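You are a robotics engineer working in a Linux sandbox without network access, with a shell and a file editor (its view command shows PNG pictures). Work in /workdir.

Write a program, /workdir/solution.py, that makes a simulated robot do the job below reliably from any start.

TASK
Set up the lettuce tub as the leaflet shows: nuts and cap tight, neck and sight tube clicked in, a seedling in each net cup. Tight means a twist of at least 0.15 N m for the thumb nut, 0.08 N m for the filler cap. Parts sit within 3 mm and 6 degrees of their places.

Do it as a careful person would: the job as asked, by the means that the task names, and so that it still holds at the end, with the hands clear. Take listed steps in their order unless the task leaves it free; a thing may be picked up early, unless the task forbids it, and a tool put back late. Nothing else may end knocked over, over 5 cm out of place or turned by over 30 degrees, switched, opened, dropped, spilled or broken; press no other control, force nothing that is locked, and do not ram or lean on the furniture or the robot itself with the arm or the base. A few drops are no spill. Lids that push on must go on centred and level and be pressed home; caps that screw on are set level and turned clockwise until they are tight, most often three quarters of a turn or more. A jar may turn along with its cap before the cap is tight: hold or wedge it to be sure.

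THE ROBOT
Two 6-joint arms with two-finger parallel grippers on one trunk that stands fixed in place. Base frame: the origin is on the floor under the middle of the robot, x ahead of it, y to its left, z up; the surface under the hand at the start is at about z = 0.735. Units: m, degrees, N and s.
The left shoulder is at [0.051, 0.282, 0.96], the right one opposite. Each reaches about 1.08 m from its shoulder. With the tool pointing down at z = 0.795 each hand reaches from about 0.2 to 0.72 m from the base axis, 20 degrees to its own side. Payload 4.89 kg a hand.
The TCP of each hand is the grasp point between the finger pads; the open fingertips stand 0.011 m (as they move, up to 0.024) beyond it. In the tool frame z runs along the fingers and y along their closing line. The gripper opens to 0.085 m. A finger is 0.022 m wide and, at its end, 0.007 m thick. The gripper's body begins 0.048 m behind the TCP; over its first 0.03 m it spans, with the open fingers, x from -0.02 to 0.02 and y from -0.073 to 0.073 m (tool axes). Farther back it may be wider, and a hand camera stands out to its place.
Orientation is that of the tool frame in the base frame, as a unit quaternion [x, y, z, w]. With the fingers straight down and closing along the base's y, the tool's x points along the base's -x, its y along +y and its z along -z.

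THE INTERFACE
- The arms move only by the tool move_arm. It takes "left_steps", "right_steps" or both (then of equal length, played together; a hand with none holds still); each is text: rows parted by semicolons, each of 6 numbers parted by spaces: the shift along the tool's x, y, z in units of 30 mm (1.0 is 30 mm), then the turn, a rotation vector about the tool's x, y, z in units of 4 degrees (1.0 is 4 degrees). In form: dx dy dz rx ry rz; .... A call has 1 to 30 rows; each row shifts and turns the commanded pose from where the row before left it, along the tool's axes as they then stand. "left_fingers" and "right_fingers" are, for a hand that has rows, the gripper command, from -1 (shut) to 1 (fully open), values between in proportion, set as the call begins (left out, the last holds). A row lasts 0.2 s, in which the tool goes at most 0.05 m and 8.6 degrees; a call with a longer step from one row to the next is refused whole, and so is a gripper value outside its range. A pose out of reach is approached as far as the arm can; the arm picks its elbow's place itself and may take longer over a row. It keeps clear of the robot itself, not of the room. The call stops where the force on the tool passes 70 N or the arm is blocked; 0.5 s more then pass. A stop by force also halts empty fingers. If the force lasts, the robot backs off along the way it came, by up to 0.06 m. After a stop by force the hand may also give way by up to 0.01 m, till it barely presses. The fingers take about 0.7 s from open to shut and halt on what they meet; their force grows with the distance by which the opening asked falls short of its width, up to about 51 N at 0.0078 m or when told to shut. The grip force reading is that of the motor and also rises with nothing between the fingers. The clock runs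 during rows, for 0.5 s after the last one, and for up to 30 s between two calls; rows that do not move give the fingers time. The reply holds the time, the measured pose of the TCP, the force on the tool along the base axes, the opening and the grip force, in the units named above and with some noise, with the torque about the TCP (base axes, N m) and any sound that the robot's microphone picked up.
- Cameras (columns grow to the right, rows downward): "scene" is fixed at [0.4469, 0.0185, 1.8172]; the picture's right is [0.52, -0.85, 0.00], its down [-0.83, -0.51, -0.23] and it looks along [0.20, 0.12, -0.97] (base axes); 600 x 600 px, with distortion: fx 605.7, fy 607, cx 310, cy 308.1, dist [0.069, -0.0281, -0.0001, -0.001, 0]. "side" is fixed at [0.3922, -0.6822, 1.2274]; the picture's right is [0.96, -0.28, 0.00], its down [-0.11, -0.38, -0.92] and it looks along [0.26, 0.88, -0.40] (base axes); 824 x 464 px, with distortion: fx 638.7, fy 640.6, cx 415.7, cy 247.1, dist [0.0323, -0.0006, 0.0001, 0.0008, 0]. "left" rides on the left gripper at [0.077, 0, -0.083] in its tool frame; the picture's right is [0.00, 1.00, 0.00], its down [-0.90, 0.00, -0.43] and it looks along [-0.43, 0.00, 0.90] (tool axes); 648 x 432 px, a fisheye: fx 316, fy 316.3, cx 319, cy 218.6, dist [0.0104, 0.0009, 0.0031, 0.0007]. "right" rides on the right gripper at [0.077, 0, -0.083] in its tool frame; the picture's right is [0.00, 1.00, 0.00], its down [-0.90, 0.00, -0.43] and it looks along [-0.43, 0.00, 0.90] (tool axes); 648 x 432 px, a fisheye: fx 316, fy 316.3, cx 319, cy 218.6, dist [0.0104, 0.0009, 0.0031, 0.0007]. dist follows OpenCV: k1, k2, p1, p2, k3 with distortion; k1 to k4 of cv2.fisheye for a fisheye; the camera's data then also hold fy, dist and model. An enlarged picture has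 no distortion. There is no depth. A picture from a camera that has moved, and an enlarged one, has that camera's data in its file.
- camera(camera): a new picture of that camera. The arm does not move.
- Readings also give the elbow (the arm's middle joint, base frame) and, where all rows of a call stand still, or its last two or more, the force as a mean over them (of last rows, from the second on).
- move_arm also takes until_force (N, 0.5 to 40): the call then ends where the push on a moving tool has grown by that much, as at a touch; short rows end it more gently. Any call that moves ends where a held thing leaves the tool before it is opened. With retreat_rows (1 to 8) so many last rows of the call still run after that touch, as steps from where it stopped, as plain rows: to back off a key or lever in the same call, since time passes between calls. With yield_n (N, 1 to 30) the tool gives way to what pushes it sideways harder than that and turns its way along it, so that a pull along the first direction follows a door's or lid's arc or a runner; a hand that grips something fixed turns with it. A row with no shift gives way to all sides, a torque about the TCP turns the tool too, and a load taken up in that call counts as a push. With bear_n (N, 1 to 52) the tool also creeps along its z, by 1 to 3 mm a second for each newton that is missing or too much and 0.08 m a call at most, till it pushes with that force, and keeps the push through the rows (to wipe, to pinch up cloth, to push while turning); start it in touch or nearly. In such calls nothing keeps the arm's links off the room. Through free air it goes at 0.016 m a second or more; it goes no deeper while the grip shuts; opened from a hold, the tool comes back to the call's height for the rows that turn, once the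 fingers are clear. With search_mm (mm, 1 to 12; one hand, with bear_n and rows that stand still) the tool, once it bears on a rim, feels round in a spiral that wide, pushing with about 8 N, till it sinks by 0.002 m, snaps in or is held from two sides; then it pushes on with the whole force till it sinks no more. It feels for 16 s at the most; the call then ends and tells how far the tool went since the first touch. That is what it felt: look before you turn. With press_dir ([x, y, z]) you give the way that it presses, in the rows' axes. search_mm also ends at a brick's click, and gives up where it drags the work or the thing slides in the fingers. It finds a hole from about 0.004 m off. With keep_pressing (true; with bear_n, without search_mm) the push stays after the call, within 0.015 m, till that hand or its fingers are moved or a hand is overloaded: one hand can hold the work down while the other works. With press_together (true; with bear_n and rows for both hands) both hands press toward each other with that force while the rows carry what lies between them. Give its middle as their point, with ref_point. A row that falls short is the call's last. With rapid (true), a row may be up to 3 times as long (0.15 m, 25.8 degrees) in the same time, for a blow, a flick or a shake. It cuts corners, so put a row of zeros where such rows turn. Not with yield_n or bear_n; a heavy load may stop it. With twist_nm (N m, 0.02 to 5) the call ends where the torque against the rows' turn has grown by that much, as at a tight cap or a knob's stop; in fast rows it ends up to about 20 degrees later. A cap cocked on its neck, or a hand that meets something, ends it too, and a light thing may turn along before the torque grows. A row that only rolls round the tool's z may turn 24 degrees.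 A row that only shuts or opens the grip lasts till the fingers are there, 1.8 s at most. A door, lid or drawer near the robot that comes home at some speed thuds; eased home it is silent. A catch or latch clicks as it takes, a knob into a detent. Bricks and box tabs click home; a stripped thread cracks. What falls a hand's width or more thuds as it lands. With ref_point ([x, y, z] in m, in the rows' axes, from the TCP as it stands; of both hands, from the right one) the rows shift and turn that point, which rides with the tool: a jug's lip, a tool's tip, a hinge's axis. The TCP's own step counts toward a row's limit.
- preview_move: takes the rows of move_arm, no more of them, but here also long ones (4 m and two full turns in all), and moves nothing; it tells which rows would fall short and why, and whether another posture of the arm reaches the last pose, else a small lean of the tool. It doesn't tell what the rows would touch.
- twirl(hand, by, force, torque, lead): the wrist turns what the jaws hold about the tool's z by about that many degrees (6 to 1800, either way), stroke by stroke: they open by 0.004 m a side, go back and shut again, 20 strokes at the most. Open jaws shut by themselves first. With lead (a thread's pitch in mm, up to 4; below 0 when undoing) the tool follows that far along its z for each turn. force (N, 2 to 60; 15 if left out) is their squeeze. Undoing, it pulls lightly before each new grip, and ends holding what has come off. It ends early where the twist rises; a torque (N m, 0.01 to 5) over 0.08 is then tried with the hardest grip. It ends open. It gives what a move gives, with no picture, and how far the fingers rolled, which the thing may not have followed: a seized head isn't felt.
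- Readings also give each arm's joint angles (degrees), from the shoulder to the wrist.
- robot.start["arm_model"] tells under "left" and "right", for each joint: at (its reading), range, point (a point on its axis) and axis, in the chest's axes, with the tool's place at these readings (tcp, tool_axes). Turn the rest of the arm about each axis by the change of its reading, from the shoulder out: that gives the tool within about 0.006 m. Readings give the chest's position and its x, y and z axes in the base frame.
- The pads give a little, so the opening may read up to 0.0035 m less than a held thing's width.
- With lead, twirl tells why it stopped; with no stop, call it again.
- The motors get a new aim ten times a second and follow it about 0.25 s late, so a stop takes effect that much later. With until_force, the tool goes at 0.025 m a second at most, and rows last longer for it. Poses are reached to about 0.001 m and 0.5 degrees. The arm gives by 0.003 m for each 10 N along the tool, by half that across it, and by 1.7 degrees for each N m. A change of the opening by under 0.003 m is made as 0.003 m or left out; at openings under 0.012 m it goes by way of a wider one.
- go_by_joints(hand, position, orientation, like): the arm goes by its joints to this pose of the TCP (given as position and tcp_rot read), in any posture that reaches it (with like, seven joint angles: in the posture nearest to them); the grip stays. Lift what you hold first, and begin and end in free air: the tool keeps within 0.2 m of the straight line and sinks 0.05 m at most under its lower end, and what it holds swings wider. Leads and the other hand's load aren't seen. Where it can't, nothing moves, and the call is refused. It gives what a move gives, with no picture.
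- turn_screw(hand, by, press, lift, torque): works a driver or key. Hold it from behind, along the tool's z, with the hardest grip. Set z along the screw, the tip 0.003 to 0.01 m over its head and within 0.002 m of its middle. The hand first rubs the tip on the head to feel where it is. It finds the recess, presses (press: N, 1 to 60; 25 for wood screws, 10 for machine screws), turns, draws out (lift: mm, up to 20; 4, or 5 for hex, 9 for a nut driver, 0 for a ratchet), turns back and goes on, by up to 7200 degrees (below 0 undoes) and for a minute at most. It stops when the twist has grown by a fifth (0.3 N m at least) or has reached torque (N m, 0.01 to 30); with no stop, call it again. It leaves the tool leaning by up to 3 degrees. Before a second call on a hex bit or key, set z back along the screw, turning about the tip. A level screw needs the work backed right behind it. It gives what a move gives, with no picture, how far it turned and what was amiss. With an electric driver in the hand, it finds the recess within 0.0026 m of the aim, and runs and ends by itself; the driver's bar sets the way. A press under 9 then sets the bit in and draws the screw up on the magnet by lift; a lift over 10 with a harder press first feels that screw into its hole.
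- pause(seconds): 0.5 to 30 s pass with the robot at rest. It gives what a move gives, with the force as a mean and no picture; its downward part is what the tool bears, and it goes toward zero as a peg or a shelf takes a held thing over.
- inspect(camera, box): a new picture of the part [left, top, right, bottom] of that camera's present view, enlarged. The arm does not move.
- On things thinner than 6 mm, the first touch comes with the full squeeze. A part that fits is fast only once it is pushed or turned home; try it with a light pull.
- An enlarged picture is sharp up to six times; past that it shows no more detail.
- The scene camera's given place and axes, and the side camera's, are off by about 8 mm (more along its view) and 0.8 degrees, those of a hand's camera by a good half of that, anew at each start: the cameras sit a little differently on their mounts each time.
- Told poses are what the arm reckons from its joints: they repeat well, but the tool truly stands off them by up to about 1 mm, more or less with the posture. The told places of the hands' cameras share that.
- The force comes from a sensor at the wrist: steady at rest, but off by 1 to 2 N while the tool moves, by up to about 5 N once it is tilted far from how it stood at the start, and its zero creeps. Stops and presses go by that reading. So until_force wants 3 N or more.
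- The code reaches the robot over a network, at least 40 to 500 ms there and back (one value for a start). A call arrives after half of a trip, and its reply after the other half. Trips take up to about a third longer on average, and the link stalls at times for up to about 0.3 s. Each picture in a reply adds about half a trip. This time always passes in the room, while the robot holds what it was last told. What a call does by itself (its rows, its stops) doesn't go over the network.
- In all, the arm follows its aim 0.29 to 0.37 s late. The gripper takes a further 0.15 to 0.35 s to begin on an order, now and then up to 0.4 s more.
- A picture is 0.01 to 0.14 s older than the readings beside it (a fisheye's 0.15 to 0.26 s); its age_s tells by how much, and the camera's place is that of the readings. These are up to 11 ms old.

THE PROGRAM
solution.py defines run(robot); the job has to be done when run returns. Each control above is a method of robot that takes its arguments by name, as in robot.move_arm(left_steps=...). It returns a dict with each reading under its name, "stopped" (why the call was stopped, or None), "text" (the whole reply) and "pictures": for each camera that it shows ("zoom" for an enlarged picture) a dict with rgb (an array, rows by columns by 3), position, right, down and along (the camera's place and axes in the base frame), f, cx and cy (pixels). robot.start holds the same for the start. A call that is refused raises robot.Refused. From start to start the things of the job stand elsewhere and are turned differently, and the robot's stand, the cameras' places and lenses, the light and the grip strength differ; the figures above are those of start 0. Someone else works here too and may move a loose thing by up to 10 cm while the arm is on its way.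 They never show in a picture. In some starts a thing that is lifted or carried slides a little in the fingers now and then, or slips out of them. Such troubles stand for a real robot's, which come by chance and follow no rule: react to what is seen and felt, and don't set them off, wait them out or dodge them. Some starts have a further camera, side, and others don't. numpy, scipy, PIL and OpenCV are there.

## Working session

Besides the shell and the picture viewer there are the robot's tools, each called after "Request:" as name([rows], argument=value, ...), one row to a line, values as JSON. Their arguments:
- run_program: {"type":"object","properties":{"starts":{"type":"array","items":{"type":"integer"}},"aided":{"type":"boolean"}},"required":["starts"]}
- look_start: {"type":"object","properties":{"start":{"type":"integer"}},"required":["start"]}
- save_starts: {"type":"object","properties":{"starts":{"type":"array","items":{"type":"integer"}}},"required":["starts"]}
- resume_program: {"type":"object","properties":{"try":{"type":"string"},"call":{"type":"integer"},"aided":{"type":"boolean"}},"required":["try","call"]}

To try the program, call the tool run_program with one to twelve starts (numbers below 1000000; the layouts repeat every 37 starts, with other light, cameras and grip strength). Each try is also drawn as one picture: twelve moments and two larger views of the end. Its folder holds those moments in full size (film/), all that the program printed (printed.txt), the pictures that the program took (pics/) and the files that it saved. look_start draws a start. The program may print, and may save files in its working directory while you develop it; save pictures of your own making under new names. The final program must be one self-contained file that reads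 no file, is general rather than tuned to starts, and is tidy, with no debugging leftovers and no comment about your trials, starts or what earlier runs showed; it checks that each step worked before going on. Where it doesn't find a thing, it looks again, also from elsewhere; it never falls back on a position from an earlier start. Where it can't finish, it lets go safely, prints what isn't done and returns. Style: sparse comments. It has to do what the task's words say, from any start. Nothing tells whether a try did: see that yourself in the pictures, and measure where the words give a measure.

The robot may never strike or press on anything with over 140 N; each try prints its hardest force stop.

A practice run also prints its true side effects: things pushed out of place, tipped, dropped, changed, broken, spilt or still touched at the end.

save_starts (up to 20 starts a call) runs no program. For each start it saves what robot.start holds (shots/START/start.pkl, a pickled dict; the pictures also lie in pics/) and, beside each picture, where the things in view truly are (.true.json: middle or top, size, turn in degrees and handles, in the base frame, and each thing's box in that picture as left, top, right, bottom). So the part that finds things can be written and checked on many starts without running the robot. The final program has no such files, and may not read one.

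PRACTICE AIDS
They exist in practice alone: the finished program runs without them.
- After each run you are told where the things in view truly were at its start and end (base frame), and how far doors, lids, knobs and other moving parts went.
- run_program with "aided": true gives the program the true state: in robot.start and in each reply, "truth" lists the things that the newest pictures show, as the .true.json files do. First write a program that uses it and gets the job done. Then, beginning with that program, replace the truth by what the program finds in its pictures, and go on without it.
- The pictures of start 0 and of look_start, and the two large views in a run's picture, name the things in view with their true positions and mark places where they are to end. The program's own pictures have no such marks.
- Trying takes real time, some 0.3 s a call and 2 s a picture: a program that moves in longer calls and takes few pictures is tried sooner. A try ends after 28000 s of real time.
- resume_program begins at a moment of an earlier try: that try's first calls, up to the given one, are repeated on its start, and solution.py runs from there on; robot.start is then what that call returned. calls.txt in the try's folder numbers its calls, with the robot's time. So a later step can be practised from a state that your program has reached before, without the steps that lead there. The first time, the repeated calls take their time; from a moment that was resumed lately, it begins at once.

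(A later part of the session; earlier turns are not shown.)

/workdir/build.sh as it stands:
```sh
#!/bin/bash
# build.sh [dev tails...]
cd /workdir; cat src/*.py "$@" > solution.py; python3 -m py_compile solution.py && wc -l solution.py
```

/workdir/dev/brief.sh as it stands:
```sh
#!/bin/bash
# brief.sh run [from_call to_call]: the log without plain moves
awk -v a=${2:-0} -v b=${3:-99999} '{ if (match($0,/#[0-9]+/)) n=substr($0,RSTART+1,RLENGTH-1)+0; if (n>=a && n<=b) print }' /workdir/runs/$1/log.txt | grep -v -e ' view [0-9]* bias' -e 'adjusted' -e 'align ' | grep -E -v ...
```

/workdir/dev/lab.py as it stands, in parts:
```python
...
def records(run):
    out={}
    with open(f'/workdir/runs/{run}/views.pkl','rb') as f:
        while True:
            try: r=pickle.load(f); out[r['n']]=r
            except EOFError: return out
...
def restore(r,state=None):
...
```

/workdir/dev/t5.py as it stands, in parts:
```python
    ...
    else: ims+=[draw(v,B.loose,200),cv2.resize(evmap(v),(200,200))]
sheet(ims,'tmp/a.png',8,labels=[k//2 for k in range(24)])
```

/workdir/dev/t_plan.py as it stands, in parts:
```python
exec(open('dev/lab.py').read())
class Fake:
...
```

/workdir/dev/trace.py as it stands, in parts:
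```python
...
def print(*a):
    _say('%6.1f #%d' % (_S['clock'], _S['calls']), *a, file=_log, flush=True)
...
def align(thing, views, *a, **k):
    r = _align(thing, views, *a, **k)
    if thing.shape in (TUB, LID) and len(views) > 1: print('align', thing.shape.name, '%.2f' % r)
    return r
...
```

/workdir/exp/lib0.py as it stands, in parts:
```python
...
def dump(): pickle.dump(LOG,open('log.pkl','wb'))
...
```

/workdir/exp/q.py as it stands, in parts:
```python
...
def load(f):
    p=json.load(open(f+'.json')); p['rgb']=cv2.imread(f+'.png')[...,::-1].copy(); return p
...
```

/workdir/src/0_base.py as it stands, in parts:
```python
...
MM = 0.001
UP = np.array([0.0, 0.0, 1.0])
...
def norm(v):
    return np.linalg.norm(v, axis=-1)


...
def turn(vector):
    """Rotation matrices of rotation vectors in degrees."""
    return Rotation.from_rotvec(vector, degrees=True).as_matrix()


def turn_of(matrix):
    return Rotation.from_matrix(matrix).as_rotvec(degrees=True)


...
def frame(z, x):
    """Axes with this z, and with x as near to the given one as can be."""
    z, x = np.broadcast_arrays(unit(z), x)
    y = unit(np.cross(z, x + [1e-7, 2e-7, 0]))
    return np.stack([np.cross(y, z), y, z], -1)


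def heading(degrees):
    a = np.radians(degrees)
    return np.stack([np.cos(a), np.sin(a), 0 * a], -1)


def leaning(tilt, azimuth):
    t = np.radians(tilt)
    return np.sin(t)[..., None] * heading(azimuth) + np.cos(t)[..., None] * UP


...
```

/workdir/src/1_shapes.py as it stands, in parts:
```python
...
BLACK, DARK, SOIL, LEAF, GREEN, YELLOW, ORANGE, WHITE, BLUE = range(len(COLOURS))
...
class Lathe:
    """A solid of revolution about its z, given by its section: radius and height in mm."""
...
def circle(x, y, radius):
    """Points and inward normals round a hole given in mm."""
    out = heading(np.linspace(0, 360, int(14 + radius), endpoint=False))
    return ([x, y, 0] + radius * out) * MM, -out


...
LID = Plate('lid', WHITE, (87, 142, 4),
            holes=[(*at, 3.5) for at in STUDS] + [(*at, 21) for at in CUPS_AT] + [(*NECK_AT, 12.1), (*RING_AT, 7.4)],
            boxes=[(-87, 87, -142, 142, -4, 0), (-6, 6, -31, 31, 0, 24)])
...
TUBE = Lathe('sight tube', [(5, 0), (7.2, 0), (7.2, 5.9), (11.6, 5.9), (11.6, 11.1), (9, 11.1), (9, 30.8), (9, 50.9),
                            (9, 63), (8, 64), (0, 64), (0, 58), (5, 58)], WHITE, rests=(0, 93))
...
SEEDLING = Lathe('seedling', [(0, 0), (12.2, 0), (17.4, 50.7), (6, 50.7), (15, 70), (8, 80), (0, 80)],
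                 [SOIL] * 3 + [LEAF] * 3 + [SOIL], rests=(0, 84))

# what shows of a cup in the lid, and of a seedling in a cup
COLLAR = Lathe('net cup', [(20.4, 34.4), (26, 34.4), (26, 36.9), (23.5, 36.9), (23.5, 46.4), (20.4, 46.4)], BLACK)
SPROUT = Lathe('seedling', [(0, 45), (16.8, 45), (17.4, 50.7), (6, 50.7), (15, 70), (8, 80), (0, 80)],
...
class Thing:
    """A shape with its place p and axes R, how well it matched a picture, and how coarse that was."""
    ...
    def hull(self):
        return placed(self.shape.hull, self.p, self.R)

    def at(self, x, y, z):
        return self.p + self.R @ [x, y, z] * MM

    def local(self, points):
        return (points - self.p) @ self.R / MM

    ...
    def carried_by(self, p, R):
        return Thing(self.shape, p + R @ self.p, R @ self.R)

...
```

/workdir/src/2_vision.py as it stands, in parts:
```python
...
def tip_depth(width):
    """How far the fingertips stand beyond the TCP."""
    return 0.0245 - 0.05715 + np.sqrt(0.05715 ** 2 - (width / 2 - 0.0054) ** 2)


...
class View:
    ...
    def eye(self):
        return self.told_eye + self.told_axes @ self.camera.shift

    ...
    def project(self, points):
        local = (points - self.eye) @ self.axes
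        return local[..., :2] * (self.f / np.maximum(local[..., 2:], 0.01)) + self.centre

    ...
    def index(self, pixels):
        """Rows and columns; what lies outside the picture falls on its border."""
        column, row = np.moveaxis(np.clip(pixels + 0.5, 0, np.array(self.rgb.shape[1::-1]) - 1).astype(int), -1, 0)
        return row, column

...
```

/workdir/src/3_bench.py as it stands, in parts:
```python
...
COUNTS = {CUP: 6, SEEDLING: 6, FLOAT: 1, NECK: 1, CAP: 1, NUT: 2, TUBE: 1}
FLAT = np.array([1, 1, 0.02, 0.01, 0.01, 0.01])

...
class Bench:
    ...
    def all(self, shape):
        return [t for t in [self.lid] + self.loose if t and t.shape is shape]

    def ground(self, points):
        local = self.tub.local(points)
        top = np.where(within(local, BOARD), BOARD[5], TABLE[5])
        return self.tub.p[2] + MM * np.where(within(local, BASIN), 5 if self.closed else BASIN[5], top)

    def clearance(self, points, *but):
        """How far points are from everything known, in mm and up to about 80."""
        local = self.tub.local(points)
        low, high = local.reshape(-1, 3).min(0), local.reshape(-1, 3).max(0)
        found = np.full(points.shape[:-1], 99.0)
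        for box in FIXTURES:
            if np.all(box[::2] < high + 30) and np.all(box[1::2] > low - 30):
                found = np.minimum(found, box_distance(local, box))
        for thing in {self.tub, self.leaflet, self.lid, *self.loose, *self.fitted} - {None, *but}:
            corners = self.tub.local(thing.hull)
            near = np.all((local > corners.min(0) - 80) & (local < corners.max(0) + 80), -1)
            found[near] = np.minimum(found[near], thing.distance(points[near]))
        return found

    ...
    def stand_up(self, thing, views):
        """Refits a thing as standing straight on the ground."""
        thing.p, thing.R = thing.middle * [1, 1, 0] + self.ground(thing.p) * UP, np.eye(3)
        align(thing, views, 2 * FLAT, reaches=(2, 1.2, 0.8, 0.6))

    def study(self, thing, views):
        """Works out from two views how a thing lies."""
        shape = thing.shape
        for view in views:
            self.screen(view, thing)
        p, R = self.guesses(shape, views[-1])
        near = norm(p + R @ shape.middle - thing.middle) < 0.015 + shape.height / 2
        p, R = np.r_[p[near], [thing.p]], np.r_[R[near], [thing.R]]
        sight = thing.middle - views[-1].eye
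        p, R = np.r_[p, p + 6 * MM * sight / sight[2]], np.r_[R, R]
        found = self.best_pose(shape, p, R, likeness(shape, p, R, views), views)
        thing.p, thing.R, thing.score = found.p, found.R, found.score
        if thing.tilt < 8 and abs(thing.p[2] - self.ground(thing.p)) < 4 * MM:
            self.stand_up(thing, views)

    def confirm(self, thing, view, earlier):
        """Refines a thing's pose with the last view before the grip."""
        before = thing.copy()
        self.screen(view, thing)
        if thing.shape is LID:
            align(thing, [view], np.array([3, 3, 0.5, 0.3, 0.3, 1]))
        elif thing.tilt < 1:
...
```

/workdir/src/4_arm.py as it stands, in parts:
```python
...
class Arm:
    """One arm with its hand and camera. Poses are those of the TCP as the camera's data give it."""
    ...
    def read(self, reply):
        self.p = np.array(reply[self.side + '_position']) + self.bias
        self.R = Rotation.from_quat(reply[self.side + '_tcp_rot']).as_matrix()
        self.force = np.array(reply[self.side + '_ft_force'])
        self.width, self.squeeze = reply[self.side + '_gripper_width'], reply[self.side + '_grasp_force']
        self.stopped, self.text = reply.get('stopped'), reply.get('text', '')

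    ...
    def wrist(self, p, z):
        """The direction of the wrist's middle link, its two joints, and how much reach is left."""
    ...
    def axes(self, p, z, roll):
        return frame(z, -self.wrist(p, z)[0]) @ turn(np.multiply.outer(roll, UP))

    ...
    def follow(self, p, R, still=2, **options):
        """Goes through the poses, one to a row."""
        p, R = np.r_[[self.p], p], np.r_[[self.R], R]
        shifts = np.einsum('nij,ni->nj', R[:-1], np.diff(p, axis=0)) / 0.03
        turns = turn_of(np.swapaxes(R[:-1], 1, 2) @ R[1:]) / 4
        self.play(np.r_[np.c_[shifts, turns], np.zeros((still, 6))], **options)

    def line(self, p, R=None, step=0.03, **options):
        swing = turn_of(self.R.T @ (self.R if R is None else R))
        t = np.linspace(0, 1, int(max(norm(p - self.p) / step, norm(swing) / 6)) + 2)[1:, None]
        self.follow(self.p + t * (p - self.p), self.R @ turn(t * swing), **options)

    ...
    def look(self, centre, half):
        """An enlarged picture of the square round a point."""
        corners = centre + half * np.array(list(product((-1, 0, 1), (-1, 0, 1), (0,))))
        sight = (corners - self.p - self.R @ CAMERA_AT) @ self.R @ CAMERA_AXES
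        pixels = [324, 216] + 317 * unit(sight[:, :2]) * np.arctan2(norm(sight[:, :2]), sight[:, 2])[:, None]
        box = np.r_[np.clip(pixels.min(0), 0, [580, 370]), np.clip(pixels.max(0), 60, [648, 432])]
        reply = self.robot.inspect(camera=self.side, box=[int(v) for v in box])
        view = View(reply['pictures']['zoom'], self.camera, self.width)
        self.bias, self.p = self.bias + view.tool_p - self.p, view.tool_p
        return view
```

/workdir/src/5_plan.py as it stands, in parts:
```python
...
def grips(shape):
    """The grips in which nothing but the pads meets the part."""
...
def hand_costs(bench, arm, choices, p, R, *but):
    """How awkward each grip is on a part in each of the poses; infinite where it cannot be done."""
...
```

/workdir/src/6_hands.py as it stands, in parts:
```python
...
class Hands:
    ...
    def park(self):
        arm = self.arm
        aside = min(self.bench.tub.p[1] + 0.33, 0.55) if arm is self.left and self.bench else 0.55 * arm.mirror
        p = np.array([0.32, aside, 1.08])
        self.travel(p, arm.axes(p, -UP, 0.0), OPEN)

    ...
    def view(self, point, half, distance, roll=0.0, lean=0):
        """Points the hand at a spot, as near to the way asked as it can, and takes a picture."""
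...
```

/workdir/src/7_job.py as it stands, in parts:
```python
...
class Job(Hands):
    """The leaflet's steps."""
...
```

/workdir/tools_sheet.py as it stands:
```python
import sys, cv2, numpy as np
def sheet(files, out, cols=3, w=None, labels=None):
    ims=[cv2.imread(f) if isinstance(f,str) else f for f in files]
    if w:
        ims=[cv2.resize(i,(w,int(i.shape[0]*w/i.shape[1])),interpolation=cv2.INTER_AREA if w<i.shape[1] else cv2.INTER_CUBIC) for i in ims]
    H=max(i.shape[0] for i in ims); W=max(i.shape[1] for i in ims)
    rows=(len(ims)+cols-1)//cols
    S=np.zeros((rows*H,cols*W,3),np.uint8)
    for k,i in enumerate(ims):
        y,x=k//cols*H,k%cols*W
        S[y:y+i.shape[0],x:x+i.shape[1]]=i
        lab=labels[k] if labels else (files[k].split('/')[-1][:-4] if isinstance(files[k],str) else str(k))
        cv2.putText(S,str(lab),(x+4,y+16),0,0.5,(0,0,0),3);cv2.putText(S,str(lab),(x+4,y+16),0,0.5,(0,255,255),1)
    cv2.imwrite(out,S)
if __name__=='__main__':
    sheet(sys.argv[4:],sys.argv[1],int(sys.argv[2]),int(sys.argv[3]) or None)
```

```bash
cd /workdir && grep -h SEED runs/015_start[23]/log.txt | cut -c12-
```

```text
SEED trouble the seedling is no longer where it was
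SEED 1 [0.829, 0.233, 0.744] yaw 30 lean 0 36.0:36.5/0.1>36.5/0.0 35.3:35.2/0.1>35.2/0.1 34.6:34.4/0.3>34.4/0.1 33.9:34.8/0.1>34.4/0.1 33.2:31.9/1.6>31.9/0.8 32.5:31.2/1.1>31.2/1.4 31.8:31.9/0.1!>31.9/0.6 31.1:31.5/0.8>31.2/0.2 30.4:30.8/1.1>30.8/1.1 29.7:30.4/1.3>30.0/1.0 29.0:29.6/1.3>29.6/2.0 28.3:29.3/2.0>29.3/1.8 27.6:27.2/4.2>27.2/4.3
 SEED 2 [0.829, 0.163, 0.744] yaw 30 lean 0 36.0:36.5/0.0>36.5/0.1 35.3:35.2/0.0>35.2/0.0 34.6:34.4/0.2>34.4/0.4 33.9:34.8/0.3>34.8/0.1 33.2:34.0/1.0>33.6/0.4 32.5:32.9/0.2!>32.9/0.4 31.8:32.5/0.2>31.9/0.6 31.1:31.5/1.4>31.5/0.7 30.4:30.8/1.4>30.8/1.4 29.7:30.0/1.8>30.0/0.6 29.0:29.6/2.1>29.6/1.6 28.3:28.9/0.1!>28.9/0.6 27.6:25.3/25.2>27.9/0.7! 26.9:27.6/1.3>27.6/0.7 26.2:27.2/1.5>26.8/1.7 25.5:26.4/2.4>26.4/1.1 24.8:26.8/3.6!>25.3/1.5 24.1:24.9/2.0>24.9/1.9
 SEED 3 [0.829, 0.093, 0.744] yaw 30 lean 0 36.0:36.5/0.1>36.5/0.2 35.3:35.2/0.1>35.2/0.0 34.6:34.4/0.1>34.4/0.0 33.9:34.4/0.0>34.4/0.0 33.2:33.3/0.1>33.3/0.0 32.5:32.5/0.6>32.5/0.1 31.8:31.9/0.5>31.9/0.8 31.1:31.2/0.1!>31.2/0.0 30.4:30.4/0.6>30.4/0.3 29.7:29.6/0.7>29.6/0.8 29.0:29.3/1.0>29.3/1.1 28.3:28.3/1.5>28.3/1.9 27.6:27.9/2.0>27.9/2.1 26.9:27.6/2.3>27.9/2.0 26.2:25.6/6.0>25.6/5.8 25.5:24.9/7.3>24.9/7.5
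 SEED 4 [0.829, 0.024, 0.744] yaw 30 lean 0 36.0:36.9/2.2>36.9/1.0 35.3:34.4/3.0>34.4/3.3 34.6:34.8/3.1>34.8/2.5 33.9:34.0/2.4>34.0/3.0 33.2:32.9/0.1!>32.9/0.1 32.5:32.9/0.1>32.9/0.1 31.8:31.9/0.0>31.9/0.0 31.1:31.2/0.6>31.2/0.4 30.4:30.4/0.7>30.4/0.1 29.7:30.4/0.6>30.4/0.1 29.0:26.8/25.3>29.6/0.1! 28.3:28.9/0.3>28.9/0.1 27.6:27.9/1.3>27.9/0.8 26.9:27.6/1.5>27.6/1.0 26.2:27.2/1.9>26.8/2.2 25.5:26.8/2.9>26.4/2.1 24.8:24.9/0.1!>24.9/0.4 24.1:24.3/1.1>24.3/0.4
 SEED 5 [0.83, -0.045, 0.744] yaw 135 lean 0 36.0:36.5/0.0>36.5/0.1 35.3:35.2/0.1>35.2/0.1 34.6:34.0/0.1>34.0/0.1 33.9:34.0/0.0>34.0/0.1 33.2:33.3/0.5>33.6/0.0 32.5:32.9/0.5>32.5/0.6 31.8:31.9/0.9>31.9/0.5 31.1:30.8/1.8>30.4/1.6 30.4:30.8/2.0>30.8/1.8 29.7:30.4/1.8>30.4/1.6 29.0:30.0/1.9>30.0/2.6 28.3:28.3/3.8>28.3/3.8 27.6:27.2/5.8>27.2/5.4 26.9:27.6/3.3>27.6/3.3 26.2:27.9/4.4!>26.4/1.6 25.5:26.0/2.1>26.0/1.7 24.8:26.0/2.4>25.6/1.7 24.1:24.3/0.2!>24.3/0.9
SEED 0 [0.781, 0.405, 0.744] yaw 150 lean 0 36.0:36.4/0.0>36.4/0.1 35.3:35.4/0.1>35.4/0.0 34.6:34.3/0.6>34.3/0.5 33.9:34.7/0.9>34.3/0.1 33.2:32.0/1.2>32.0/1.2 32.5:32.6/0.7>32.6/0.4 31.8:32.3/1.1>32.0/0.7 31.1:31.6/1.3>31.6/1.5 30.4:31.3/1.3>31.3/2.1
 SEED 1 [0.781, 0.335, 0.744] yaw 45 lean 0 36.0:36.4/0.1>36.4/0.0 35.3:35.4/0.0>35.4/0.0 34.6:34.3/0.1>34.3/0.2 33.9:34.3/0.0>34.3/0.0 33.2:33.7/0.0>33.7/0.7 32.5:32.6/0.5>32.6/0.3 31.8:32.0/0.6>32.0/1.1 31.1:31.3/1.1>31.3/1.7 30.4:30.9/1.7>30.9/0.8 29.7:30.3/2.2>30.3/1.8 29.0:29.9/2.6>29.9/2.4 28.3:28.6/4.6>28.6/4.8
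 SEED 2 [0.782, 0.263, 0.744] yaw 30 lean 0 36.0:36.4/0.0>36.4/0.0 35.3:35.4/0.1>35.4/0.0 34.6:34.3/0.4>34.3/0.0 33.9:34.7/0.5>34.7/0.6 33.2:33.7/0.5>33.7/0.6 32.5:31.6/2.0>31.6/2.1 31.8:31.6/1.5>31.6/1.4 31.1:30.9/2.3>30.9/2.3 30.4:31.3/2.0>31.3/2.1 29.7:29.6/3.6>29.6/3.6 29.0:38.4/0.1!>29.2/0.7 28.3:28.6/0.7>28.6/1.4 27.6:27.9/1.5>27.9/1.7 26.9:27.5/2.2>27.5/2.5 26.2:27.2/2.9>27.2/1.8 25.5:24.8/6.2>24.8/6.6
 SEED 3 [0.783, 0.266, 0.744] yaw 150 lean 0 36.0:36.0/0.0>36.0/0.1 35.3:34.7/0.0>34.7/0.0 34.6:34.7/0.1>34.7/0.0 33.9:34.0/0.1>34.0/0.1 33.2:33.3/0.7>33.3/0.6 32.5:32.3/0.9>32.3/0.4 31.8:32.3/1.0>32.3/0.7 31.1:30.3/2.1>30.3/1.4 30.4:29.9/1.8>29.9/1.8 29.7:30.3/2.0>30.3/1.8 29.0:29.9/2.0>29.9/1.5 28.3:28.6/3.0>28.6/3.5 27.6:28.9/3.5>28.9/2.9 26.9:26.9/6.9>26.9/6.3
 SEED 4 [0.782, 0.193, 0.744] yaw 30 lean 0 36.0:36.4/0.1>36.4/0.0 35.3:35.4/0.1>35.4/0.0 34.6:34.3/0.1>34.3/0.2 33.9:34.3/0.1>34.3/0.0 33.2:33.7/0.1>33.7/0.5 32.5:32.6/0.7>32.6/0.9 31.8:32.0/0.6>32.0/0.5 31.1:31.6/0.9>31.6/1.0 30.4:30.9/2.2>30.9/1.6 29.7:30.3/2.1>30.3/1.7 29.0:29.2/2.7>29.2/2.4 28.3:27.9/4.7>27.9/4.6 27.6:27.2/5.9>27.2/6.0 26.9:26.9/0.1!>26.9/0.9 26.2:26.5/1.2>26.5/1.4 25.5:25.8/1.6>25.8/1.1 24.8:25.5/2.2>25.5/1.6 24.1:25.2/2.5>25.2/2.6
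 SEED 5 [0.782, 0.123, 0.744] yaw 30 lean 0 36.0:36.0/1.8>36.0/2.2 35.3:34.3/3.1>34.3/3.6 34.6:37.1/8.1!>35.4/2.1 33.9:34.7/2.0>34.7/2.1 33.2:33.7/0.1>33.7/0.5 32.5:32.6/0.5>32.6/1.2 31.8:32.0/0.7>32.0/0.7 31.1:31.6/1.1>31.6/1.4 30.4:31.3/1.8>31.3/1.1 29.7:30.9/2.6>30.9/2.4 29.0:29.2/0.1!>29.6/0.8 28.3:28.9/1.2>28.9/0.4 27.6:28.6/1.8>28.6/1.3 26.9:26.9/2.8>26.9/3.1 26.2:27.9/3.3!>26.9/1.5 25.5:26.5/1.7>26.5/1.7 24.8:25.8/2.4>25.8/1.7 24.1:24.1/4.4>24.1/4.4
```

```bash
cd /workdir && cat > tmp/t.py <<'EOF'
exec(open('dev/lab.py').read())
g=np.arange(-32,33,1.0); H=np.arange(50,88,2.0)
X,Y,Z=np.meshgrid(g,g,H,indexing='ij'); P=np.stack([X,Y,Z],-1).reshape(-1,3)
yaws=[-90,-23,44,111,178,-115]; votes=np.zeros((6,len(P))); cnt=np.zeros((6,len(P)))
for run,x0,y0 in (('015_start2',.83,.305),('015_start3',.78,.405)):
    R=records(run); done=set()
    for n in sorted(R):
        if n<19: continue
        v,B=restore(R[n]); c=R[n]['centre']; k0=int(round((y0-c[1])/0.07))
        if R[n]['w']<0.04: done.add(k0); continue
        for k in range(6):
            if k in done or abs(k-k0)>1: continue
            p=np.array([x0,y0-0.07*k,0.744]); W=p+P@turn(yaws[k]*UP).T*MM
            idx=v.index(v.project(W)); ok=~v.blind[idx]
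            votes[k]+=ok*(v.evidence[LEAF][idx]>128); cnt[k]+=ok
ims=[]
for V,C in [(votes[k],cnt[k]) for k in range(6)]+[(votes.sum(0),cnt.sum(0))]:
    f=(V/np.maximum(C,1)).reshape(X.shape); print(C.max())
    im=cv2.applyColorMap((np.clip((f.max(2)-.5)*2,0,1)*255).astype(np.uint8).T[::-1],cv2.COLORMAP_VIRIDIS); im=cv2.resize(im,(260,260),interpolation=cv2.INTER_NEAREST); cv2.circle(im,(130,130),69,(0,0,255)); ims.append(im)
for h in (2,5,8,11,14):
    im=cv2.applyColorMap((np.clip((f[...,h]-.5)*2,0,1)*255).astype(np.uint8).T[::-1],cv2.COLORMAP_VIRIDIS); im=cv2.resize(im,(260,260),interpolation=cv2.INTER_NEAREST); cv2.circle(im,(130,130),69,(0,0,255)); cv2.putText(im,'h%d'%H[h],(150,20),0,.6,(255,255,255)); ims.append(im)
sheet(ims,'tmp/a.png',6)
EOF
python3 tmp/t.py
```

```text
9.0
12.0
12.0
15.0
12.0
9.0
69.0
```

View /workdir/tmp/a.png

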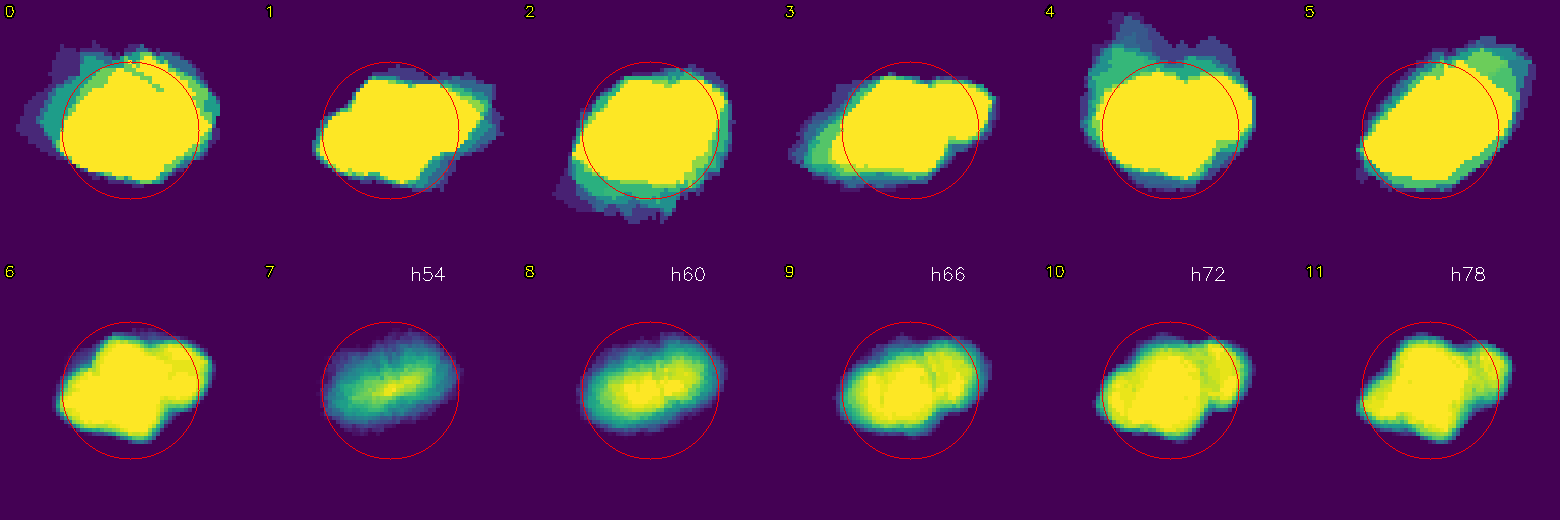

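```bash
cd /workdir && cat > dev/t_load.py <<'EOF'
exec(open('dev/lab.py').read())
NAMES={'float':'level float','thumb nut':'thumb nut','net cup':'net cup','seedling':'lettuce seedling','lid':'holed tub lid'}
for run in sys.argv[1:]:
    R=records(run); print(run)
    for n,r in R.items():
        v,B=restore(r)
        if v.load and v.load.shape.name in NAMES and r['truth']:
            h=v.load.carried_by(v.tool_p,v.tool_R); T=r['truth']; T=T['things'] if isinstance(T,dict) else T
            c=[t for t in T if t['name']==NAMES[h.shape.name]]
            mid=h.at(0,0,{'seedling':42,'lid':10}.get(h.shape.name,h.shape.height/2/MM if h.shape is not LID else 0))
            t=min(c,key=lambda t:norm(t['centre']-mid),default=None)
            if t: print(' ',n,h.shape.name[-5:],((t['centre']-mid)@v.tool_R/MM).round(1),'t',t.get('tilt'),end=' |')
    print()
print(t)
EOF
python3 dev/t_load.py 014_start0 014_start1 014_start2 014_start3; W=250 dev/brief.sh 014_start1 267 281;  grep -A12 '#267 ' runs/014_start1/log.txt | cut -c1-150
```

```text
014_start0
  22 float [-0.6 -0.6 -1. ] t 1 |  26 lid [ 0.6 -0.7  1. ] t 0 |  32 b nut [ 0.6  0.4 -0. ] t 3 |  36 b nut [ 0.3  0.6 -1.1] t 0 |  40 b nut [ 1.2  0.2 -0.2] t 0 |  46 t cup [0.6 0.1 0.3] t 1 |
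014_start1
  22 float [0.8 0.8 0.6] t 0 |  27 lid [ 0.4 -0.9  1.5] t 1 |  33 b nut [0.8 1.1 1.3] t 0 |  37 b nut [ 1.  -0.2 -0.2] t 0 |  41 b nut [1.8 0.8 0.2] t 1 |  74 t cup [ 1.4 -0.8  1.1] t 0 |  78 t cup [1.2 0.1 0.8] t 0 |  82 t cup [1.2 1.1 0.4] t 0 |  86 t cup [0.3 0.2 0.2] t 1 |  90 t cup [ 0.9 -0.5  0.6] t 0 |  94 t cup [0.5 0.4 1.8] t 1 |  98 dling [ 2.8 -0.8  0.1] t 0 |  106 dling [ 1.6 -1.4 -1. ] t 4 |  118 dling [119.9 -25.  153. ] t 0 |
014_start2
  22 float [-0.2 -1.2  0.4] t 1 |  28 lid [0.1 0.6 2.3] t 0 |  34 b nut [-0.5  1.3  0.9] t 8 |  38 b nut [-1.8  0.6  1. ] t 1 |  42 b nut [-0.9  0.9  0.3] t 0 |  66 t cup [-1.8  0.9  2.3] t 0 |  70 t cup [-1.1 -0.8  1.4] t 0 |  74 t cup [0.5 0.9 2.3] t 0 |  78 t cup [ 0.9 -1.  -0.6] t 74 |  82 t cup [ 1.3 -0.8 -1.1] t 0 |  86 t cup [ 0.6 -1.1  1.3] t 1 |  90 t cup [-0.7 -0.5  0.7] t 1 |  94 t cup [-0.1 -0.4  0.8] t 1 |  98 dling [-1.2  1.2  0.6] t 3 |  106 dling [0.7 1.2 1. ] t 1 |  114 dling [ 2.1 -1.1  0.9] t 2 |
014_start3
  28 float [-0.8  0.1  0.8] t 1 |  32 lid [ 0.7 -1.   2.1] t 0 |  38 b nut [0.7 0.6 1. ] t 0 |  42 b nut [ 1.4  0.4 -0.3] t 0 |
{'name': 'thumb nut', 'centre': [0.61, 0.102, 0.855], 'size': [0.026, 0.026, 0.015], 'yaw': 89.0, 'tilt': 0, 'foot_top_z': [0.847, 0.862]}
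#267 move r 1 {fingers: 0.12} [ 50.7 -98.3 38.6] F [-0. -1. -0.] w47.7 g0.1 
986.5 #272 examine cup@[ 2.2 -215.8 -70.4] t0 s0.92 -> cup@[ 2.2 -215.8 -70.4] t0 s0.92 [68, 69]
986.5 #272 plan cup@[ 2.2 -215.8 -70.4] t0 s0.92 0 -> left lean 0 width 49 open 62 cost 1.8 cup@[ 46.6 88.9 -28.2] t0 s0.00 1.0s
992.2 #273 Trying again: there is no free way for the hand.
1005.1 #281 examine cup@[ 2.2 -215.8 -70.4] t0 s0.92 -> cup@[ 1.9 -214.8 -70.4] t0 s0.90 [71, 72]
1005.1 #281 plan cup@[ 1.9 -214.8 -70.4] t0 s0.90 0 -> left lean 0 width 49 open 62 cost 1.6 cup@[ 46.6 88.9 -28.2] t0 s0.00 1.1s
        #267 move r 1 {'fingers': 0.12} [ 50.7 -98.3  38.6] F [-0. -1. -0.] w47.7 g0.1 
        #268 move r 5  [ 50.7 -98.2  98.3] F [-1. -0. -1.] w47.7 g0.1 
        #269 move r 5 {'fingers': 1.0} [   3.6 -215.1  102.9] F [-0.  0. -0.] w85.1 g0.0 
        #270 view 68 bias [ 0.37 -0.77  0.43] [-0.03  0.05 -0.02]
        #271 move r 9 {'fingers': 1.0} [   3.3 -215.1  103. ] F [-0. -0. -0.] w85.1 g0.0 
        #272 view 69 bias [ 0.3  -0.68  0.56] [-0.02 -0.02  0.01]
 986.5 #272 examine cup@[   2.2 -215.8  -70.4] t0 s0.92 -> cup@[   2.2 -215.8  -70.4] t0 s0.92 [68, 69]
 986.5 #272 plan cup@[   2.2 -215.8  -70.4] t0 s0.92 0 -> left lean 0 width 49 open 62 cost 1.8 cup@[ 46.6  88.9 -28.2] t0 s0.00 1.0s
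        #273 move r 14 {'fingers': 1.0} [-432.8 -682.5  269.4] F [-0. -0. -1.] w85.1 g0.1 
 992.2 #273 Trying again: there is no free way for the hand.
        #274 move l 1 {'fingers': 1.0} [-442.1  324.4  267.6] F [-0. -0.  0.] w85.1 g0.0 
        #275 move l 5  [-442.   324.2  327.3] F [-1. -0. -0.] w85.1 g0.1 
        #276 move l 5 {'fingers': 1.0} [-442.7  324.1  191.9] F [-1. -0.  1.] w85.1 g0.3 
```

```bash
cd /workdir && cat > dev/x_prev.py <<'EOF'
def run(robot):
    import pickle, time
    job = Job(robot); out = []
    job.arm = job.right; job.park(); job.arm = job.left; job.park()
    rng = np.random.default_rng(int(job.left.camera.shift[0] + robot.start['left_position'][0] * 1e4))
    for arm in (job.left, job.right):
        t0 = time.time()
        while time.time() - t0 < 200:
            p = rng.uniform([0.28, -0.45, 0.76], [0.7, 0.65, 1.15]); p[1] *= arm.mirror
            z = -leaning(np.array(60 * rng.uniform() ** 0.7), rng.uniform(0, 360)); roll = rng.uniform(-170, 170)
            if arm.wrist(p, z)[2] < 0 or (p - 0.242 * z)[0] > 0.45 or (p - 0.242 * z)[0] < 0.12: continue
            R = arm.axes(p, z, roll); m = np.array([0.55, 0.25 * arm.mirror + 0.5 * p[1], 1.0]); m2 = p + [0.1, 0, 0]
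            P = np.array([arm.p, m, m2, p]); A = np.array([arm.R, arm.axes(m, -UP, roll / 2), arm.axes(m2, z, roll), R])
            rows = np.c_[np.einsum('nij,ni->nj', A[:-1], np.diff(P, axis=0)) / 0.03, turn_of(np.swapaxes(A[:-1], 1, 2) @ A[1:]) / 4]
            try: r = robot.preview_move(**{arm.side + '_steps': ';'.join(' '.join(f'{v:.4f}' for v in row) for row in rows)})
            except robot.Refused as e: r = {'text': 'REFUSED ' + str(e)}
            out.append((arm.side, p, R, roll, r['text'], {k: v for k, v in r.items() if k not in ('text', 'pictures')} if len(out) < 3 else None))
    pickle.dump(out, open('prev.pkl', 'wb'))
EOF
./build.sh dev/x_prev.py
```

```text
1384 solution.py
```

Request:
run_program(starts=[3])

```text
start 3: the program ran to its end; ended at 378 s after 1831 calls; force stops 0; side effects: none; picture: runs/016_start3/film.png
truly, at the start (base frame, m): level float middle [0.356, -0.01, 0.783], turned 4.0 degrees; holed tub lid middle [0.655, 0.51, 0.77], turned 0.0 degrees; net cup middle [0.592, -0.033, 0.767], turned 160.0 degrees; lettuce seedling middle [0.78, 0.404, 0.786], turned -90.0 degrees; net cup middle [0.422, -0.013, 0.758], turned -166.0 degrees; lettuce seedling middle [0.781, 0.334, 0.786], turned -23.0 degrees; net cup middle [0.651, -0.157, 0.767], turned 45.0 degrees; lettuce seedling middle [0.781, 0.266, 0.786], turned 44.0 degrees; net cup middle [0.684, 0.026, 0.767], turned -72.0 degrees; lettuce seedling middle [0.78, 0.196, 0.786], turned 111.0 degrees; net cup middle [0.723, -0.06, 0.767], turned 96.0 degrees; lettuce seedling middle [0.779, 0.125, 0.786], turned 178.0 degrees; net cup middle [0.739, -0.168, 0.767], turned -122.0 degrees; lettuce seedling middle [0.78, 0.054, 0.786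], turned -115.0 degrees; thumb nut middle [0.555, -0.118, 0.751], turned 118.0 degrees; thumb nut middle [0.507, 0.011, 0.751], turned -109.0 degrees
truly, at the end (base frame, m): level float middle [0.356, -0.01, 0.783], turned 4.0 degrees; holed tub lid middle [0.655, 0.51, 0.77], turned 0.0 degrees; net cup middle [0.592, -0.033, 0.767], turned 160.0 degrees; lettuce seedling middle [0.78, 0.404, 0.786], turned -90.0 degrees; net cup middle [0.422, -0.013, 0.758], turned -166.0 degrees; lettuce seedling middle [0.781, 0.334, 0.786], turned -23.0 degrees; net cup middle [0.651, -0.157, 0.767], turned 45.0 degrees; lettuce seedling middle [0.781, 0.266, 0.786], turned 44.0 degrees; net cup middle [0.684, 0.026, 0.767], turned -72.0 degrees; lettuce seedling middle [0.78, 0.196, 0.786], turned 111.0 degrees; net cup middle [0.723, -0.06, 0.767], turned 96.0 degrees; lettuce seedling middle [0.779, 0.125, 0.786], turned 178.0 degrees; net cup middle [0.739, -0.168, 0.767], turned -122.0 degrees; lettuce seedling middle [0.78, 0.054, 0.786], turned -115.0 degrees; thumb nut middle [0.555, -0.118, 0.751], turned 118.0 degrees; thumb nut middle [0.507, 0.011, 0.751], turned -109.0 degrees
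```

```bash
cd /workdir && cat > tmp/t.py <<'EOF'
exec(open('dev/lab.py').read())
import re, collections
D=pickle.load(open('runs/016_start3/prev.pkl','rb'))
print(D[0][5])
C=collections.Counter((d[0],re.sub(r'[-0-9.]+','#',d[4].split('\n')[0])[:260]) for d in D)
for k,v in C.most_common(12): print(v,k)
print([d[4] for d in D if 'body' in d[4]][0][:900])
EOF
python3 tmp/t.py
```

```text
{'stopped': None, 'left hand would fall short': "row 2, 3 (row 2: the arm would meet the robot's body; short by 0.034 m and 12.0 degrees; no clear posture reaches the last pose from here; it does with the tool turned by [8.0, 29.0, -3.0] degrees about the base axes)"}
819 ('left', 'every row is in reach')
790 ('right', 'every row is in reach')
32 ('left', "left hand would fall short: row # (row #: the arm would meet the robot's body; short by # m and # degrees; no clear posture reaches the last pose from here; it does with the tool turned by [#, #, #] degrees about the base axes)")
29 ('right', 'right hand would fall short: row # (row #: the arm would meet the other arm; short by # m and # degrees; no clear posture reaches the last pose from here; it does with the tool turned by [#, #, #] degrees about the base axes)')
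27 ('right', "right hand would fall short: row # (row #: the arm would meet the robot's body; short by # m and # degrees; no clear posture reaches the last pose from here; it does with the tool turned by [#, #, #] degrees about the base axes)")
24 ('left', 'left hand would fall short: row # (row #: the arm would meet the other arm; short by # m and # degrees; no clear posture reaches the last pose from here; it does with the tool turned by [#, #, #] degrees about the base axes)')
19 ('left', "left hand would fall short: row # (row #: the arm would meet the robot's body; short by # m and # degrees; another posture of the arm reaches the last pose)")
19 ('right', "right hand would fall short: row # (row #: the arm would meet the robot's body; short by # m and # degrees; another posture of the arm reaches the last pose)")
12 ('left', "left hand would fall short: row #, # (row #: the arm would meet the robot's body; short by # m and # degrees; no clear posture reaches the last pose from here; it does with the tool turned by [#, #, #] degrees about the base axes)")
11 ('right', "right hand would fall short: row #, # (row #: the arm would meet the robot's body; short by # m and # degrees; no clear posture reaches the last pose from here; it does with the tool turned by [#, #, #] degrees about the base axes)")
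9 ('right', 'right hand would fall short: row # (row #: joint # at its end (# is at the shoulder); short by # m and # degrees; another posture of the arm reaches the last pose)')
7 ('left', 'left hand would fall short: row #, # (row #: joint # at its end (# is at the shoulder); short by # m and # degrees; another posture of the arm reaches the last pose)')
left hand would fall short: row 2, 3 (row 2: the arm would meet the robot's body; short by 0.034 m and 12.0 degrees; no clear posture reaches the last pose from here; it does with the tool turned by [8.0, 29.0, -3.0] degrees about the base axes)
```

```bash
cd /workdir && cat > tmp/t.py <<'EOF'
exec(open('dev/lab.py').read())
import re
D=pickle.load(open('runs/016_start3/prev.pkl','rb'))
class Rb: start={s+k:v for s in('left','right') for k,v in {'_position':[0,0,0],'_tcp_rot':[0,1,0,0],'_ft_force':[0,0,0],'_gripper_width':0,'_grasp_force':0}.items()}
A={s:Arm(Rb,s) for s in('left','right')}
ims=[np.full((450,600,3),255,np.uint8) for _ in range(4)]
for side,p,R,roll,text,_ in D:
    a=A[side]; w=p-0.242*R[:,2]; link,J,_=a.wrist(p,R[:,2])
    col=(200,200,200) if 'every' in text else (0,0,255) if 'body' in text else (255,0,0) if 'other arm' in text else (0,160,0)
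    if 'every' not in text and not re.search(r'short: row (\d, )*3',text): col=(200,200,200)
    for im,(x,y) in zip(ims,((w[1]*a.mirror,w[0]),(J[0,1]*a.mirror,J[0,0]),(J[0,1]*a.mirror,J[0,2]-0.8),(p[1]*a.mirror,p[0]-.25))):
        cv2.circle(im,(int(250+x*420),int(440-y*800)),3 if col[0]!=200 else 2,col,-1)
for im in ims:
    for v in (0.1,0.2,0.3,0.4): cv2.line(im,(0,int(440-v*800)),(600,int(440-v*800)),(0,0,0)); 
    for v in (-.4,-.2,0,.2,.4,.6): cv2.line(im,(int(250+v*420),0),(int(250+v*420),450),(0,0,0) if v else (255,0,255))
sheet(ims,'tmp/a.png',2)
EOF
python3 tmp/t.py
```

```text
(no output)
```

View /workdir/tmp/a.png

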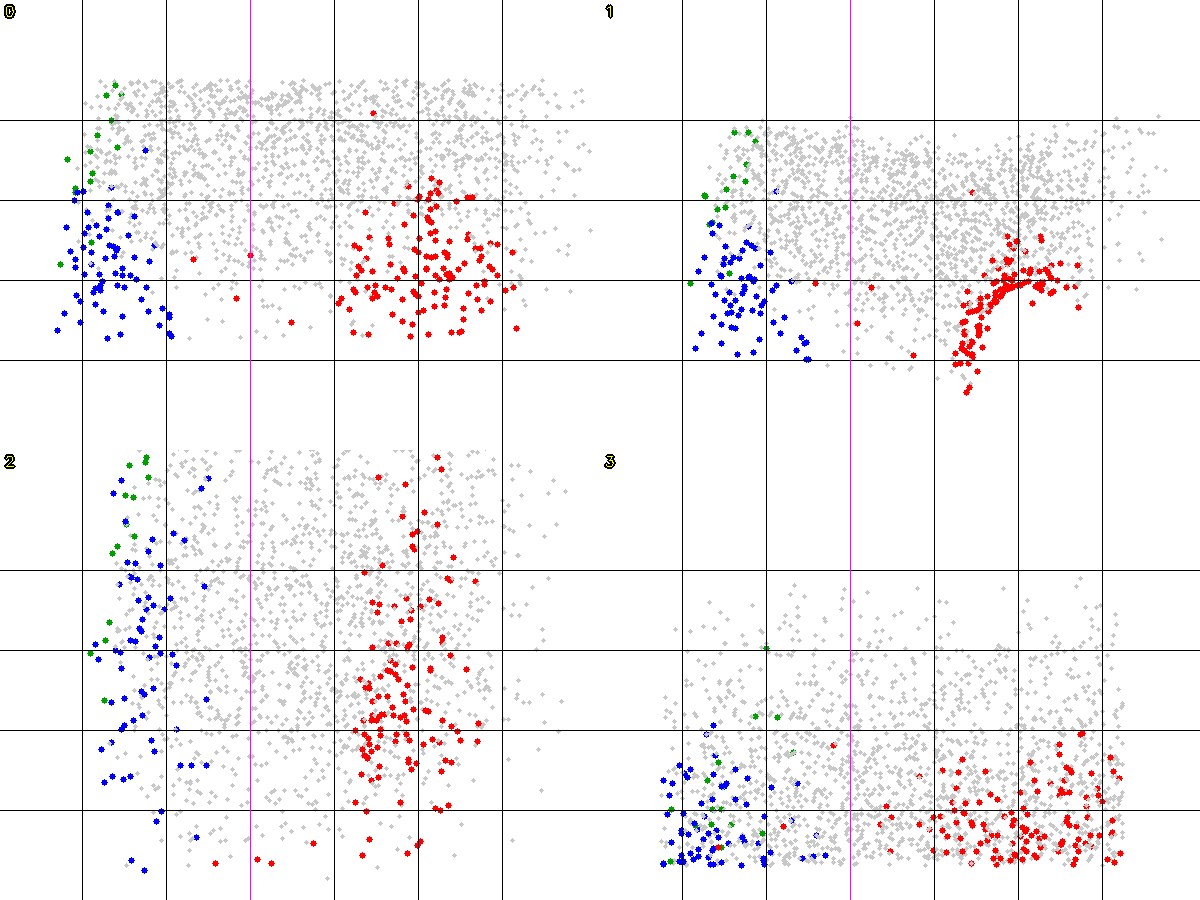

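```bash
cd /workdir && cat >> dev/lab.py <<'EOF'
class Rb: start={s+k:v for s in('left','right') for k,v in {'_position':[0,0,0],'_tcp_rot':[0,1,0,0],'_ft_force':[0,0,0],'_gripper_width':0.085,'_grasp_force':0}.items()}
ARMS={s:Arm(Rb,s) for s in('left','right')}
EOF
cat > tmp/t.py <<'EOF'
exec(open('dev/lab.py').read())
R=records('014_start3')
for n in (45,49,53):
    v,B=restore(R[n]); t=B.all(TUBE)[0]; print(n,B.tub.local(t.p),t.axis,(t.hull[:,2].min()-B.ground(t.middle))/MM)
    ch=[g for g in grips(TUBE) if 32<=abs(g.lean)<=57]; spins=turn(np.arange(0,360,15)[:,None]*UP); a=ARMS['left']
    c=hand_costs(B,a,ch,t.p,t.R@spins,t)
    up=hand_costs(B,a,ch,B.tub.at(-205,120,-80),spins)
    print(' '.join('%d/%.0f/%.0f:%.1f,%.1f'%(g.lean,(g.p+g.R[:,2]*tip_depth(g.width))[2]/MM,g.opening/MM,r.min(),u.min()) for g,r,u in zip(ch,c,up) if np.isfinite(r.min()) or n==49))
EOF
python3 tmp/t.py
```

```text
45 [ 185.39 -273.86  -59.31] [ 0.32  0.94 -0.07] -0.21037944679702658

49 [-237.72  -61.92  -67.72] [ 0.97 -0.26 -0.04] -0.8399778308423311
32/29/31:inf,1.1 32/29/24:inf,1.1 45/32/31:inf,1.4 45/32/24:inf,1.4 57/35/31:inf,1.6 57/35/24:inf,1.6 -57/35/31:inf,3.2 -57/35/24:inf,3.2 -45/32/31:inf,1.6 -45/32/24:inf,1.6 -32/29/31:inf,1.2 -32/29/24:inf,1.2 32/28/31:inf,1.1 32/28/24:inf,1.1 45/28/31:inf,1.4 45/28/24:inf,1.4 57/29/31:inf,1.6 57/29/24:inf,1.6 -57/29/31:inf,inf -57/29/24:inf,inf -45/28/31:inf,1.6 -45/28/24:inf,1.6 -32/28/31:inf,1.2 -32/28/24:inf,1.2 32/31/31:inf,1.1 32/31/24:inf,1.1 45/31/31:inf,1.4 45/31/24:inf,1.4 57/31/31:inf,1.6 57/31/24:inf,1.6 -57/31/31:inf,4.5 -57/31/24:inf,4.5 -45/31/31:inf,1.6 -45/31/24:inf,1.6 -32/31/31:inf,1.2 -32/31/24:inf,1.2 32/41/31:inf,1.1 32/41/24:inf,1.1 45/41/31:inf,1.4 45/41/24:inf,1.4 57/42/31:inf,1.6 57/42/24:inf,1.6 -57/42/31:inf,2.4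 -57/42/24:inf,2.4 -45/41/31:inf,1.6 -45/41/24:inf,1.6 -32/41/31:inf,1.2 -32/41/24:inf,1.2 32/44/31:inf,1.1 32/44/24:inf,1.1 45/44/31:inf,1.4 45/44/24:inf,1.4 57/44/31:inf,1.6 57/44/24:inf,1.6 -57/44/31:inf,2.3 -57/44/24:inf,2.3 -45/44/31:inf,1.6 -45/44/24:inf,1.6 -32/44/31:inf,1.2 -32/44/24:inf,1.2 32/21/31:inf,1.1 32/21/24:inf,1.1 45/21/31:inf,1.4 45/21/24:inf,1.4 57/21/31:inf,1.7 57/21/24:inf,1.7 -57/21/31:4.1,inf -57/21/24:4.1,inf -45/21/31:inf,1.7 -45/21/24:inf,1.7 -32/21/31:inf,1.2 -32/21/24:inf,1.2
53 [-236.88  119.63  -66.4 ] [ 0.96  0.26 -0.06] -0.10517853600733318
-57/31/31:3.2,4.5 -57/31/24:2.6,4.5 -57/44/31:3.0,2.3 -57/44/24:2.5,2.3 -57/21/31:2.2,inf -57/21/24:2.0,inf
```

```bash
cd /workdir && python3 - <<'EOF'
def sub(f, pairs):
    s=open(f).read()
    for a,b in pairs:
        assert s.count(a)==1,(f,a[:70],s.count(a))
        s=s.replace(a,b)
    open(f,'w').write(s)
open('dev/sub.py','w').write('''def sub(f, pairs):
    f='/workdir/src/'+f if '/' not in f else f
    s=open(f).read()
    for a,b in pairs:
        assert s.count(a)==1,(f,a[:70],s.count(a))
        s=s.replace(a,b)
    open(f,'w').write(s)
''')
sub('src/1_shapes.py',[("""
# what shows of a cup""","""CROWN = Lathe('leaves', [(0, 58), (10, 58), (21, 70), (21, 79), (12, 84), (0, 84)], LEAF)

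# what shows of a cup""")])
sub('src/3_bench.py',[
("FLAT = np.array([1, 1, 0.02, 0.01, 0.01, 0.01])","FLAT = np.array([1, 1, 0.005, 0.001, 0.001, 0.001])"),
("""        for thing in {self.tub, self.leaflet, self.lid, *self.loose, *self.fitted} - {None, *but}:
""","""        things = {self.tub, self.leaflet, self.lid, *self.loose, *self.fitted} - {None, *but}
        for thing in things | {Thing(CROWN, t.p, t.R) for t in things if t.shape is SEEDLING}:
"""),
("""        thing.p, thing.R = thing.middle * [1, 1, 0] + self.ground(thing.p) * UP, np.eye(3)
        align(thing, views, 2 * FLAT, reaches=(2, 1.2, 0.8, 0.6))
""","""        thing.p, thing.R = thing.middle * [1, 1, 0] + self.ground(thing.p) * UP, frame(UP, thing.R[:, 0])
        align(thing, views, 2 * FLAT, reaches=(2, 1.2, 0.8, 0.6))

    def face_leaves(self, thing, views):
        \"\"\"Turns a standing seedling's x along its longest leaves.\"\"\"
        yaws = np.arange(0.0, 360, 10)
        tips = thing.p + MM * np.array([r * heading(yaws) + h * UP for r, h in product((15, 17, 19), (70, 74, 78))])
        leafy = np.min([view.evidence[LEAF][view.index(view.project(tips))] for view in views], 0).mean(0)
        x, y, _ = leafy @ heading(2 * yaws)
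        thing.R = turn(np.degrees(np.arctan2(y, x)) / 2 * UP)
"""),
("""            self.stand_up(thing, views)

    def confirm""","""            self.stand_up(thing, views)
            if shape is SEEDLING:
                self.face_leaves(thing, views)
        else:
            thing.R = frame(thing.axis, UP)
            thing.p = thing.p + max(np.max(self.ground(thing.middle) - thing.hull[:, 2]), 0) * UP

    def confirm"""),
])
EOF
cat > tmp/t.py <<'EOF'
exec(open('dev/lab.py').read())
yaws=[-90,-23,44,111,178,-115]
for run,y0 in (('015_start2',.305),('015_start3',.405),('014_start1',.305)):
    R=records(run); N=sorted(R); o=[]
    for n in N[19:-1]:
        if R[n]['w']>0.08 and R[n+1]['w']>0.08 and norm(R[n]['centre']-R[n+1]['centre'])<1e-6:
            a,B=restore(R[n]); b,_=restore(R[n+1]); t=min(B.loose,key=lambda t:norm(t.middle-R[n]['centre']))
            if t.shape is not SEEDLING: continue
            B.study(t,[a,b]); k=int(round((y0-t.p[1])/0.07))
            o.append('%d:%.0f(t%.0f s%.2f)'%(k,(np.degrees(np.arctan2(t.R[1,0],t.R[0,0]))-yaws[k]+90)%180-90,t.tilt,t.score))
    print(run,*o)
EOF
python3 tmp/t.py
```

```text
015_start2 1:19(t0 s0.70) 2:17(t0 s0.76) 3:17(t1 s0.76) 4:15(t0 s0.79) 5:19(t0 s0.82)
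015_start3 1:40(t0 s0.81) 2:19(t0 s0.73) 2:32(t0 s0.77) 3:20(t0 s0.79) 4:17(t0 s0.80)
014_start1 3:53(t7 s0.52) 3:18(t0 s0.74) 2:17(t0 s0.84) 4:9(t0 s0.81) 1:17(t0 s0.83) 1:4(t0 s0.79) 1:3(t0 s0.81)
```

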